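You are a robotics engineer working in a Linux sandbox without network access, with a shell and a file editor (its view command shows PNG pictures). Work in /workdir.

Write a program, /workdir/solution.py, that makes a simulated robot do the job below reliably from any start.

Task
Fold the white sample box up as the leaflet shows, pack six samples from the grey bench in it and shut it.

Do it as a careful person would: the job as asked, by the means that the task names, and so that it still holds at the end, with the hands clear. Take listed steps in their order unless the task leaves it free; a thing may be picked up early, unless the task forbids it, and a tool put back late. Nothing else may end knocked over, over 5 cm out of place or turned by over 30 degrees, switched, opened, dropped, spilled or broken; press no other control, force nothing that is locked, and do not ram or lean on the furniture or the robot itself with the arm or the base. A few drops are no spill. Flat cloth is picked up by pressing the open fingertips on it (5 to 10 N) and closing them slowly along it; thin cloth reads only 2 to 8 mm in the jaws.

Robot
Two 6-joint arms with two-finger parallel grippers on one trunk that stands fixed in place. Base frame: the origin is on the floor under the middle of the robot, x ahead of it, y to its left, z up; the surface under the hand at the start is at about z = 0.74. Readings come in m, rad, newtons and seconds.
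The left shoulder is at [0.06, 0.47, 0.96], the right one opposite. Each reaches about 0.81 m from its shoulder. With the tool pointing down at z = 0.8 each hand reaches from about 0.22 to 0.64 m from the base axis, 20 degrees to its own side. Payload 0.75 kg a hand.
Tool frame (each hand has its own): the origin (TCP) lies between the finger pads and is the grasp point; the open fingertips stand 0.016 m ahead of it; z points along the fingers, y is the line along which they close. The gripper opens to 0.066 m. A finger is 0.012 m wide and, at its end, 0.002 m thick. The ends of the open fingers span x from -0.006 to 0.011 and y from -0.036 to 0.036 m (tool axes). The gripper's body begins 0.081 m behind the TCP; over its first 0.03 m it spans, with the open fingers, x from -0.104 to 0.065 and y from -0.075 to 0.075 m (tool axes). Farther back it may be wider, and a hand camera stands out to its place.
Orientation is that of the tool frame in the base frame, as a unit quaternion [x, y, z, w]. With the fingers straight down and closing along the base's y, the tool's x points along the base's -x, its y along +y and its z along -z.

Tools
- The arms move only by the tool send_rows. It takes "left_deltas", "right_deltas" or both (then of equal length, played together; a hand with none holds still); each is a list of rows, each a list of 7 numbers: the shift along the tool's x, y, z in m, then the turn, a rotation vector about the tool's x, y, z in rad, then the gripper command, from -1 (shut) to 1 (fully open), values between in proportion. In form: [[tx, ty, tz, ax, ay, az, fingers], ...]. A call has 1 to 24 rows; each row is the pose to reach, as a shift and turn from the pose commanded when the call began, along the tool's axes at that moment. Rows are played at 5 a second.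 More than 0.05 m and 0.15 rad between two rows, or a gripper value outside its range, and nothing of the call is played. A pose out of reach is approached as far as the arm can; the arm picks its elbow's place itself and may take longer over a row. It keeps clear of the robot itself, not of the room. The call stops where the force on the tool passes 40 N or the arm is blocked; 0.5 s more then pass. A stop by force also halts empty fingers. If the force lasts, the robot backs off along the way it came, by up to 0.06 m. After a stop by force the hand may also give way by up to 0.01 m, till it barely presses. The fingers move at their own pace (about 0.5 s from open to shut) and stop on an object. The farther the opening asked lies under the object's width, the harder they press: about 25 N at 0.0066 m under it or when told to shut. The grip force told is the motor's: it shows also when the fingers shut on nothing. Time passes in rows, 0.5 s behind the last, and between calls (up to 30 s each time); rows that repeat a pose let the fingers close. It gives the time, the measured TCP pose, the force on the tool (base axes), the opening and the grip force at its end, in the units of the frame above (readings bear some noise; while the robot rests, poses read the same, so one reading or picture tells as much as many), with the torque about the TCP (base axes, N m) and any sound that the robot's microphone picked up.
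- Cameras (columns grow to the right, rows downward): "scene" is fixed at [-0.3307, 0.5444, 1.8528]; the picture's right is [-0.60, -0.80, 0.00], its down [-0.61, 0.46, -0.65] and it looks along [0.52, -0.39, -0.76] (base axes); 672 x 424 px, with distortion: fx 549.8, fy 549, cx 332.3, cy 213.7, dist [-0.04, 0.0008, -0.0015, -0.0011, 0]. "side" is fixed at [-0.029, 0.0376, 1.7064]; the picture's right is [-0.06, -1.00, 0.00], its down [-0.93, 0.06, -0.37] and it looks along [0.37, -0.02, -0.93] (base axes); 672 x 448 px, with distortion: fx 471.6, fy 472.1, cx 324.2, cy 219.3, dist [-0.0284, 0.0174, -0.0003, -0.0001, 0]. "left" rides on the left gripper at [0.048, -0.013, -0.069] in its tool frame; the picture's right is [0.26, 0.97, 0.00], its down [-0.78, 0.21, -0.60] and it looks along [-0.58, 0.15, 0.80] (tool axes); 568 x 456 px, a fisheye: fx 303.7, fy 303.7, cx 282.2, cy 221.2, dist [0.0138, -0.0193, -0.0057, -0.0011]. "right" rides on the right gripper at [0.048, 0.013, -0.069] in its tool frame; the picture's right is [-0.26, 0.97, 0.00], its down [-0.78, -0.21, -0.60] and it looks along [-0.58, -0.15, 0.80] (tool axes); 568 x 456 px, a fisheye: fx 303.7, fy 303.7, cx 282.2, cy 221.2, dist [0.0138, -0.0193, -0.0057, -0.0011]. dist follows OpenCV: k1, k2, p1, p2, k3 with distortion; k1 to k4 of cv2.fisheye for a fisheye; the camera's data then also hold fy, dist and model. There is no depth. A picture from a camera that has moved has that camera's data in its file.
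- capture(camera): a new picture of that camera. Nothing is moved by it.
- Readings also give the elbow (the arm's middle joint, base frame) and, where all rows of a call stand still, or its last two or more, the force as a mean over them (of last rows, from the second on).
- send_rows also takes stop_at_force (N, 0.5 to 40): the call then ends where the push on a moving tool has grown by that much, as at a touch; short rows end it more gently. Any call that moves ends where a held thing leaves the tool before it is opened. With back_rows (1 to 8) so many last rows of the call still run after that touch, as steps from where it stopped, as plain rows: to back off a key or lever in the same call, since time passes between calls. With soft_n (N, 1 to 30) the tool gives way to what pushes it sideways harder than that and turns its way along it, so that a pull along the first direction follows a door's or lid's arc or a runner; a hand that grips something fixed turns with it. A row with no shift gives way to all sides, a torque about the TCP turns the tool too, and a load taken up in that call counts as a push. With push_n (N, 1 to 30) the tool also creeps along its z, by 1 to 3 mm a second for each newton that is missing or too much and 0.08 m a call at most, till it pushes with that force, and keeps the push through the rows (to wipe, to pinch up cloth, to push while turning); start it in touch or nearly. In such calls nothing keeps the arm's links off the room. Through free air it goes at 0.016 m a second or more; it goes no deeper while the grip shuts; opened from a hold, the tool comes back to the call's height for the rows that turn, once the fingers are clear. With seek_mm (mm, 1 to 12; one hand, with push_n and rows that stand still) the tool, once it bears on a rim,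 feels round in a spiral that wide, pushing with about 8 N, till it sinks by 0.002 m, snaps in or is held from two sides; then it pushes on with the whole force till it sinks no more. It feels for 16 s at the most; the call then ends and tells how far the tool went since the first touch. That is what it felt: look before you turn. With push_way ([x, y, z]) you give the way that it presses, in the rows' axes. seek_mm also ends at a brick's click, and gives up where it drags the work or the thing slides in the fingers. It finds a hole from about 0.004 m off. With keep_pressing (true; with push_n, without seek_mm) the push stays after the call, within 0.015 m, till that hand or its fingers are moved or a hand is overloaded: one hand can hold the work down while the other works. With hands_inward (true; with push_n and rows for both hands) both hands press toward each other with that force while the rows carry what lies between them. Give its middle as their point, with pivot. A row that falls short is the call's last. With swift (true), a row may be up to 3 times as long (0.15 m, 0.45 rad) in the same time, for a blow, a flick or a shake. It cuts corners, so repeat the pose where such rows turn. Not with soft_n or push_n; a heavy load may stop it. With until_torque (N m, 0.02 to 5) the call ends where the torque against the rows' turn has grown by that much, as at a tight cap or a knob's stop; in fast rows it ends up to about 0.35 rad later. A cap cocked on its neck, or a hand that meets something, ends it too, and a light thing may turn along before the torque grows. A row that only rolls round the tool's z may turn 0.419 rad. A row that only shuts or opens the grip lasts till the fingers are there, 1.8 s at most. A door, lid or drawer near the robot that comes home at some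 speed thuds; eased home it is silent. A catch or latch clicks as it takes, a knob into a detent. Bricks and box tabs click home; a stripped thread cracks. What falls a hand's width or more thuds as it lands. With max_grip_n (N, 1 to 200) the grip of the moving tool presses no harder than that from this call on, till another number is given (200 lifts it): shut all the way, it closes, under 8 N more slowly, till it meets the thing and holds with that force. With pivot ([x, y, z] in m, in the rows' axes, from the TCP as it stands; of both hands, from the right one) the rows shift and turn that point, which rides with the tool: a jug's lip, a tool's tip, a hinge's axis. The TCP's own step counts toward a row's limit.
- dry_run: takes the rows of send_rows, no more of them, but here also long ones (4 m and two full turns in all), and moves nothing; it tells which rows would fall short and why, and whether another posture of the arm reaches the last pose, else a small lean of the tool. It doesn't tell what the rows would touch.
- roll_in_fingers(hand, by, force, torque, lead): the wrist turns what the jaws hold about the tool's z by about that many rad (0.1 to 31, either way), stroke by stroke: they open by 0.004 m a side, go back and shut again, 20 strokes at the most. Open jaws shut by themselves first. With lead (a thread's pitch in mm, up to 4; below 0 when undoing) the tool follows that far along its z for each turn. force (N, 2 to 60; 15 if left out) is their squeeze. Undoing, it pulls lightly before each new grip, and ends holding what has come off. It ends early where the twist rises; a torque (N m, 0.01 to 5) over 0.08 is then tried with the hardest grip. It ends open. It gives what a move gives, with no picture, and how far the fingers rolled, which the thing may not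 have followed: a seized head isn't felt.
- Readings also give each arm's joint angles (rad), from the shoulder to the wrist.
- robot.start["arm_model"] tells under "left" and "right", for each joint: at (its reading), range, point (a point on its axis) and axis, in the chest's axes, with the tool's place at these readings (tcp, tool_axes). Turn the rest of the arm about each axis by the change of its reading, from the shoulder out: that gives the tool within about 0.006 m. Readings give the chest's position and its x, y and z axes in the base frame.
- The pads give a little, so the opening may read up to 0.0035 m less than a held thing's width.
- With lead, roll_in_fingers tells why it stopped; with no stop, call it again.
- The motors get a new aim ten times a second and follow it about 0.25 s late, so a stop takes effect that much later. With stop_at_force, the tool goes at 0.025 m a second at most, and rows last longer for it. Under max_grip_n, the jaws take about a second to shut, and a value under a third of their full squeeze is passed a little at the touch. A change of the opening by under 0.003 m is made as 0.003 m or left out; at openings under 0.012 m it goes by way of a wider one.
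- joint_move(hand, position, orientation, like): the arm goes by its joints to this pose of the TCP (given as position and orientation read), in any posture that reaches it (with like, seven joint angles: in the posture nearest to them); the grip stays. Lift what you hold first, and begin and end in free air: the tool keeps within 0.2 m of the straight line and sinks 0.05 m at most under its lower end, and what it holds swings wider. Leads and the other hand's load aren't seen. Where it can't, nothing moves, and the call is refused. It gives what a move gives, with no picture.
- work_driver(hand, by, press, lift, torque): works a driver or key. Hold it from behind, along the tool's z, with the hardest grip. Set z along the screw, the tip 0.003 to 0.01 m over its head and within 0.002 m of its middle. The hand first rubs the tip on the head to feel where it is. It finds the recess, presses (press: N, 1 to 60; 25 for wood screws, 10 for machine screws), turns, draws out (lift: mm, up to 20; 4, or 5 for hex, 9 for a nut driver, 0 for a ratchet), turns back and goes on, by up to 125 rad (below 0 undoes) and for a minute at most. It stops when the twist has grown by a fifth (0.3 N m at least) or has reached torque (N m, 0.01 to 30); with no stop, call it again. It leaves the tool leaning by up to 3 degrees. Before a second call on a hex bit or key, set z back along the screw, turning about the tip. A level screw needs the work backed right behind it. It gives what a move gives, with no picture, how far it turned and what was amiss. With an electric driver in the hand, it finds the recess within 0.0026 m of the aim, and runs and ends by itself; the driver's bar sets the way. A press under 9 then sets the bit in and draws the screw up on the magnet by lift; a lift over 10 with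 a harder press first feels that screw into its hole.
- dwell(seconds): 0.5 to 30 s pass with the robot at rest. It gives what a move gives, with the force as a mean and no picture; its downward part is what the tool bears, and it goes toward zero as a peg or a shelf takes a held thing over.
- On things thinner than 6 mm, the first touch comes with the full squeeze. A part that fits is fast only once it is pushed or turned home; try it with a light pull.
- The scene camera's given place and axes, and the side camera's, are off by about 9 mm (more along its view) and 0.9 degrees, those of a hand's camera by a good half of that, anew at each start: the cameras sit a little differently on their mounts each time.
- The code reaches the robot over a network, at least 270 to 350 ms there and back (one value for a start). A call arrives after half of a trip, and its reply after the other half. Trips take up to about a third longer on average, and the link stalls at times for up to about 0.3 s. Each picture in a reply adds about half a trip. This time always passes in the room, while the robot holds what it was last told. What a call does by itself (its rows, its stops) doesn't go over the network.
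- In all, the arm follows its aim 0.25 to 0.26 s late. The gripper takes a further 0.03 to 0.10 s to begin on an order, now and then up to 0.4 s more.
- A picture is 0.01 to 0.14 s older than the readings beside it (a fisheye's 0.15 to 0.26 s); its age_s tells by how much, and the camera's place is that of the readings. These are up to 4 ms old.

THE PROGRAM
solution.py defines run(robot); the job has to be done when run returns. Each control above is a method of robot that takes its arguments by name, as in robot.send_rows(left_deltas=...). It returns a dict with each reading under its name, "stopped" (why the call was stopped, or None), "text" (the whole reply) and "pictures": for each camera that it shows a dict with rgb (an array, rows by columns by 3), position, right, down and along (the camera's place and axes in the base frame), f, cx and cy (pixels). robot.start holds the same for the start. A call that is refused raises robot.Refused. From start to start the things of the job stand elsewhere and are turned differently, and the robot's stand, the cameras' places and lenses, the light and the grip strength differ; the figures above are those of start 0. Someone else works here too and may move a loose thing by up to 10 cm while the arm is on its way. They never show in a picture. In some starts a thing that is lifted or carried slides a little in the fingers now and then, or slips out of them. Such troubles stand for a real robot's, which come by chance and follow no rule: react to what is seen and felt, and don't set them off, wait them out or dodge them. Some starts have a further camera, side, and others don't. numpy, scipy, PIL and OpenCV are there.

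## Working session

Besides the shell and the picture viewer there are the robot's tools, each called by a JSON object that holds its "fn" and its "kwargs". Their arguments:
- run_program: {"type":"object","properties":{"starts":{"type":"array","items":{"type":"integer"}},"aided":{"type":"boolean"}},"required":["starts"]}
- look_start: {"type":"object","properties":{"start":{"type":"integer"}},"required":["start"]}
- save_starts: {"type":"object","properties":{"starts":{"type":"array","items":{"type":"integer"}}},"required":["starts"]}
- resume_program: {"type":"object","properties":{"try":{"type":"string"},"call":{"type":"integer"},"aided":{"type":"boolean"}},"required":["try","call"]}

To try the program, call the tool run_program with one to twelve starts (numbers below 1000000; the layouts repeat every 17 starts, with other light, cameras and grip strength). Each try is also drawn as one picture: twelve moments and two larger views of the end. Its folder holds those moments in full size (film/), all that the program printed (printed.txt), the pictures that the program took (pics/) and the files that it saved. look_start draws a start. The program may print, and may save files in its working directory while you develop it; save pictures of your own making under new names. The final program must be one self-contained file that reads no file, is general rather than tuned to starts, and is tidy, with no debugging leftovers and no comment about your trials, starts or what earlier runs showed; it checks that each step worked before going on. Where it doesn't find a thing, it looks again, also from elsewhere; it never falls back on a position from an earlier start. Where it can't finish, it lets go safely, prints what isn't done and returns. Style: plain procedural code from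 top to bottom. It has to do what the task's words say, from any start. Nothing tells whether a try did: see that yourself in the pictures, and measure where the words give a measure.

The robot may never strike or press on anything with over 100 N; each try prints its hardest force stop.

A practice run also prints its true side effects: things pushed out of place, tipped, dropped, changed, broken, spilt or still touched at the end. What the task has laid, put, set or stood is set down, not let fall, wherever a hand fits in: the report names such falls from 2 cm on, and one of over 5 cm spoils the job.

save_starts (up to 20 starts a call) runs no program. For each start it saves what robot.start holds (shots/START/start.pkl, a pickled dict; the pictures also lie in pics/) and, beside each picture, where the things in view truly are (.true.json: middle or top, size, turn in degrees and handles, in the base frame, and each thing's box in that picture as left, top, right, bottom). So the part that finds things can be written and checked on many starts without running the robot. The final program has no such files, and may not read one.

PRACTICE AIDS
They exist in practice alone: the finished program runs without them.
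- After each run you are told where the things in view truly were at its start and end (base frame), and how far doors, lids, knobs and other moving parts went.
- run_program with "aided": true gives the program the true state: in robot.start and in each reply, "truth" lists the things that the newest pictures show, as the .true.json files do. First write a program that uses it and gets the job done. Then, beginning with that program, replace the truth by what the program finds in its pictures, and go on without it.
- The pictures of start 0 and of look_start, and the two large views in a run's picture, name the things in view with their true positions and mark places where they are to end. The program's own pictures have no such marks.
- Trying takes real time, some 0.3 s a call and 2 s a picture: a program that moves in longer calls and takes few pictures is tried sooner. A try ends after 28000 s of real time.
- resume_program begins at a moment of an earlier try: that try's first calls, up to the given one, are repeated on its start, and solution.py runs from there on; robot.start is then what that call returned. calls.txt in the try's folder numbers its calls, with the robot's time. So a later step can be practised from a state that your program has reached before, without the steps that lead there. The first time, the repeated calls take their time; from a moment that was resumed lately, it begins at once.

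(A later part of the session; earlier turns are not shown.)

```bash
cd /workdir; cat off.py pv.py tmp/p1.py tmp/cl.py mont.py; ls runs | tail -20; ls runs/064_start7 runs/064_start7/pics | head -40; nproc; free -g
```

```text
# offline kinematic check: python3 off.py  (runs offline(robot) of exp.py against a perfectly tracking fake robot)
import glob,pickle,sys
from scipy.spatial import cKDTree
exec(''.join(open(f).read() for f in sorted(glob.glob('src/[a-x]*_*.py')))+open(sys.argv[1] if len(sys.argv)>1 else 'exp.py').read())
def boxpts(x,y,z,d=10):
    g=[np.linspace(a,b,max(2,int((b-a)/d)+1)) for a,b in (x,y,z)]
    return np.stack(np.meshgrid(*g),-1).reshape(-1,3)
BODYP=np.r_[boxpts((-22,22),(-75,75),(-103,-76)),boxpts((-104,-60),(-22,22),(-125,-85)),boxpts((-60,30),(-30,30),(-200,-103),15),boxpts((38,65),(-22,22),(-80,-59))]*MM
def fingers(w):
    P=[]
    for z in np.linspace(8,-76,15):
        d=16-z; hx=min(28,5+d*0.34); t=min(28,1.5+d*0.45)
        P+=[(3.5*(d<30)+sx*hx,s*(w*500+y),z) for s in(-1,1) for sx in(-1,0,1) for y in (d*0.087,t)]
    return np.array(P)*MM
W={}; QUIET=len(sys.argv)<3
class Fake:
    Refused=Exception
    def __init__(s):
        s.start=pickle.load(open('shots/7/start.pkl','rb')); s.n=0; s.t=0
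    def reply(s):
        r={'stopped':None,'text':'','clock':s.t}
        for h in HANDS:
            q=S['goal'][h]; r[h+'_joint angles']=np.insert(q,2,0); r[h+'_position']=told(h,q)[:3,3]; r[h+'_width']=max(S['opening'][h],0.045 if S.get('fakehold') else 0); r[h+'_grasp_force']=20
        return r
    def send_rows(s,**k):
        for h in HANDS:
            rows=k.get(h+'_deltas')
            if rows:
                s.t+=len(rows)*.2+.9; prev=np.eye(4)
                for r in rows:
                    T=frame(spin(r[3:6]),r[:3]); d=inv(prev)@T; prev=T
                    if np.linalg.norm(d[:3,3])>.05 or np.linalg.norm(rotvec(d[:3,:3]))>.15: print('!!! STEP',h,np.linalg.norm(d[:3,3]),np.linalg.norm(rotvec(d[:3,:3])))
        return s.reply()
    def joint_move(s,**k): return s.reply()
    def dwell(s,**k): return s.reply()
def low(k,v,extra=''):
    if v<W.get(k,(9,))[0]: W[k]=(v,extra)
def cloud(h,T,w): return put(T,np.r_[BODYP,fingers(w)])
_play=play
def play(paths,**o):
    for h,path in paths.items():
        oh=HANDS[h=='left']; tree=cKDTree(cloud(oh,meant(oh),S['opening'][oh])); w=S['opening'][h]; q=S['goal'][h]
        fr=panel_frames(box_pose(),fold_angles())
        bp=cKDTree(np.concatenate([put(fr[n],RIM_PLACE[RIM_PANEL==i]) for i,n in enumerate(NAMES)]))
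        for T,op,wr in path:
            w=w if op is None else op; q=solve(h,T,q); qq=q+GIVE*SIGN[h]*[wr@twists(F)[:,:3]@ax for F,ax in zip(chain(h,q),AXES)]; j=np.minimum(qq-LOW,HIGH-qq)
            low('slack',j.min(),f'{h[0]}{j.argmin()+1}'); low('pitch',abs(q[4]),h[0]); low('miss',-np.linalg.norm(true_tool(h,q)[:3,3]-T[:3,3]),h[0])
            B=put(T,BODYP); low('bench',B[:,2].min()-BENCH,h[0]); low('room',room_gap(T),h[0]); low('hands',tree.query(cloud(h,T,w))[0].min()); low('box',bp.query(B)[0].min(),h[0]); low('fing',bp.query(put(T,fingers(w)[36:]))[0].min(),h[0])
    return _play(paths,**o)
_travel=travel
def travel(*a,**k):
    OFFLINE('..',True); _travel(*a,**k); OFFLINE('travel',True)
def OFFLINE(label,quiet=False):
    if QUIET and W and W['slack'][0]>0.15 and W['hands'][0]>0.02 and min(W[k][0] for k in ('bench','room','box'))>0.012 and W['fing'][0]>0.003 and W['miss'][0]>-0.001: W.clear()
    if W: print(f"{S['robot'].t:4.0f} {label:12s}",' '.join(f"{k} {v*(1 if k in('slack','pitch') else 1000):.{2 if k in('slack','pitch') else 0}f}{e}" for k,(v,e) in W.items()))
    W.clear()
checkpoint=picture=look=lambda c:None
settle=lambda *a,**k:None
r=Fake(); begin(r)
for h in HANDS: S['aim'][h]=told(h,S['q'][h])
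offline(r)
# offline perception helpers: load(run,start) -> list of picture records; draw(pic,x)
import glob,pickle,sys,time
exec(''.join(open(f).read() for f in sorted(glob.glob('/workdir/src/[a-c]*_*.py'))))
np.set_printoptions(precision=1,suppress=True,linewidth=200)
AB={n:''.join(w[0] for w in n.split()) for n in NAMES}
def load(run,start):
    L=pickle.load(open(f'/workdir/runs/{run:03d}_start{start}/log.pkl','rb')); out=[]; last=None
    for e in L:
        if 'r' in e: last=e
        elif 'pic' in e and (last or 'reply' in e): out.append(dict(e,last=last))
    return out
def setup(e):
    S.update(x=e['x'].copy(),P=e['P'].copy(),mount=e['mount'],q=dict(e['q'] if 'q' in e else e['last']['q']),reply=e['reply'] if 'reply' in e else e['last']['r'])
    return prepare(e['pic']['camera'],e['pic'])
def true(e):
    t={x['name'][17:] or 'base':x for x in e['truth'] or [] if x['name'].startswith('white sample box')}
    return t.get('base'),{n:v['now'] for n,v in t.items() if n in FOLDS}
def draw(pic,x,label='',k=1,mask=False):
    im=cv2.resize((255*(pic['rgb'][...,::-1]/255.)**0.8).astype(np.uint8),None,fx=k,fy=k,interpolation=cv2.INTER_CUBIC)
    ed=box_edges(pic,x)
    if len(ed[0]):
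        miss,c=nearest_edges(pic,ed,3)
        for p,m,cc,l in zip(ed[0],miss,c,ed[4]):
            col=((255,128,0) if l else (0,255,0)) if cc>FAINT and abs(m)<1.2 else ((255,0,255) if l else (0,0,255))
            cv2.circle(im,tuple(np.round(((p+.5)*k-.5)*16).astype(int)),20,col,-1,cv2.LINE_AA,4)
    if mask:
        eye=eye_of(pic,x)[0]; g=GRID[::3,::3].reshape(-1,2); g=np.c_[g,np.full(len(g),BENCH)]; g=g[hidden(pic,eye[:3,3],g)]
        for p in project(pic,eye,g):
            if np.isfinite(p).all(): cv2.circle(im,tuple((p*k).astype(int)),1,(0,200,255),-1)
    cv2.putText(im,label,(3,14),0,0.5,(0,255,255),1)
    return im
def sheet(ims,cols,scale=1.0):
    from mont import montage
    montage(ims,cols,scale,out='/workdir/tmp/a.png',labels=['']*len(ims))
import sys; sys.path.insert(0,'/workdir')
exec(open('/workdir/pv.py').read())
ims=[]
for run,cam,i in ((38,'right',0),(55,'left',1),(63,'left',0),(63,'right',2)):
    E=[e for e in load(run,7) if e['pic']['camera']==cam]; e=E[i]; pic=setup(e); t=time.time()
    r=match_box(pic); print(run,time.time()-t,r['good'].sum(),len(r['good']))
    ims.append(draw(pic,r['x'],str(run),mask=True))
sheet(ims,2)
import glob,pickle,sys,itertools
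from scipy.spatial import cKDTree
src=open('/workdir/off.py').read()
sys.argv=['x','exp.py']
exec(src[:src.index('offline(r)')])
def surf(name):
    c=np.array(PANELS[name][3]); g=np.stack(np.meshgrid(np.arange(c[:,0].min(),c[:,0].max()+1,3),np.arange(c[:,1].min(),c[:,1].max()+1,3)),-1).reshape(-1,2)
    g=g[[cv2.pointPolygonTest(c.astype(np.float32),tuple(map(float,p)),True)>-0.6 for p in g]]
    return np.c_[g,np.full(len(g),1.5)]*MM
SURF={n:surf(n) for n in NAMES}
def fingers(w):
    P=[]
    for z in np.linspace(16,-76,24):
        d=16-z; hx=min(28,5+d*0.34); t=min(28,1.5+d*0.45)
        P+=[(3.5*(d<30)+sx*hx,s*(w*500+y),z) for s in(-1,1) for sx in(-1,-.5,0,.5,1) for y in (d*0.087,t)]
    return np.array(P)*MM
def boxtree(**ch):
    fr=panel_frames(box_pose(),dict(fold_angles(),**{k.replace('_',' '):v for k,v in ch.items()}))
    return cKDTree(np.concatenate([put(fr[n],SURF[n]) for n in NAMES]))
def check(h,T,w,tree,other=None):
    q=solve(h,T,None); j=np.minimum(q-LOW,HIGH-q); F=fingers(w)
    r=dict(slack=j.min()-20*np.linalg.norm(true_tool(h,q)[:3,3]-T[:3,3]),j=j.argmin()+1,pitch=q[4],body=tree.query(put(T,BODYP))[0].min()*1000,fing=tree.query(put(T,F[F[:,2]<-0.003]))[0].min()*1000,room=room_gap(T)*1000,bench=(put(T,BODYP)[:,2].min()-BENCH)*1000)
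    if other is not None: r['hands']=cKDTree(other).query(cloud(h,T,w))[0].min()*1000
    return r
def show(r): return ' '.join(f"{k} {v:.2f}" if k in('slack','pitch') else f"{k} {v:.0f}" for k,v in r.items())
def place(x,y,yaw):
    S['x'][SLOT['box']]=[0,0,np.radians(yaw),x,y,0]
for n in FOLDS: set_fold(n,90,1)
for n,a in (('back wall',35),('lid',0),('left lid wing',50),('right lid wing',50),('lid flap',56)): set_fold(n,a,1)
import sys,cv2,numpy as np,glob,os
def montage(files,cols=3,scale=1.0,out='tmp/a.png',gamma=1.0,labels=None):
    ims=[]
    for i,f in enumerate(files):
        im=cv2.imread(f) if isinstance(f,str) else f
        if gamma!=1: im=(255*(im/255.)**gamma).astype(np.uint8)
        im=cv2.resize(im,None,fx=scale,fy=scale,interpolation=cv2.INTER_AREA if scale<1 else cv2.INTER_CUBIC)
        lab=labels[i] if labels else (os.path.basename(f)[:-4] if isinstance(f,str) else '')
        cv2.putText(im,lab,(3,14),0,0.5,(0,255,255),1)
        ims.append(im)
    H=max(i.shape[0] for i in ims);W=max(i.shape[1] for i in ims)
    ims=[cv2.copyMakeBorder(i,0,H-i.shape[0],0,W-i.shape[1],cv2.BORDER_CONSTANT) for i in ims]
    while len(ims)%cols: ims.append(ims[0]*0)
    cv2.imwrite(out,np.vstack([np.hstack(ims[r:r+cols]) for r in range(0,len(ims),cols)]))
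if __name__=='__main__':
    run=glob.glob(f'runs/{int(sys.argv[1]):03d}_*')[0]
    cols=int(sys.argv[2]);scale=float(sys.argv[3]);gamma=float(sys.argv[4])
    files=[]
    for p in sys.argv[5:]:
        files+=sorted(glob.glob(f'{run}/pics/{p}*.png')) or sorted(glob.glob(f'{run}/{p}*.png'))
    montage(files,cols,scale,gamma=gamma)
045_start7
046_start7
047_start7
048_start7
049_start7
050_start7
051_start7
052_start7
053_start7
054_start7
055_start7
056_start7
057_start7
058_start7
059_start7
060_start7
061_start7
062_start7
063_start7
064_start7
runs/064_start7:
calls.txt
ckpt.pkl
film
film.png
log.pkl
pics
printed.txt
solution.py

runs/064_start7/pics:
402_left.json
402_left.png
406_right.json
406_right.png
424_right.json
424_right.png
2
               total        used        free      shared  buff/cache   available
Mem:               3           0           3           0           0           3
Swap:              0           0           0
```

View /workdir/start0/pics/000_scene.png

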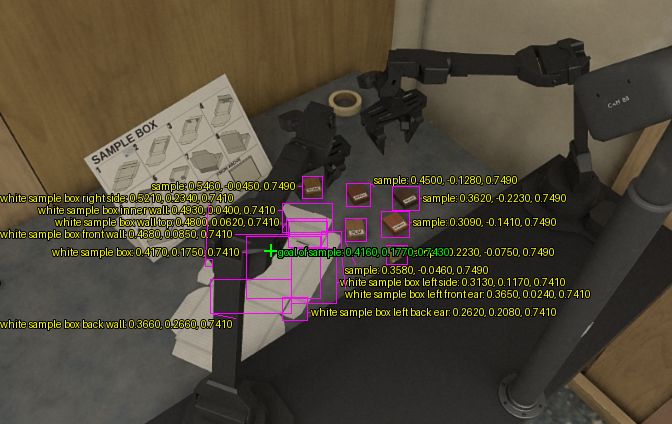

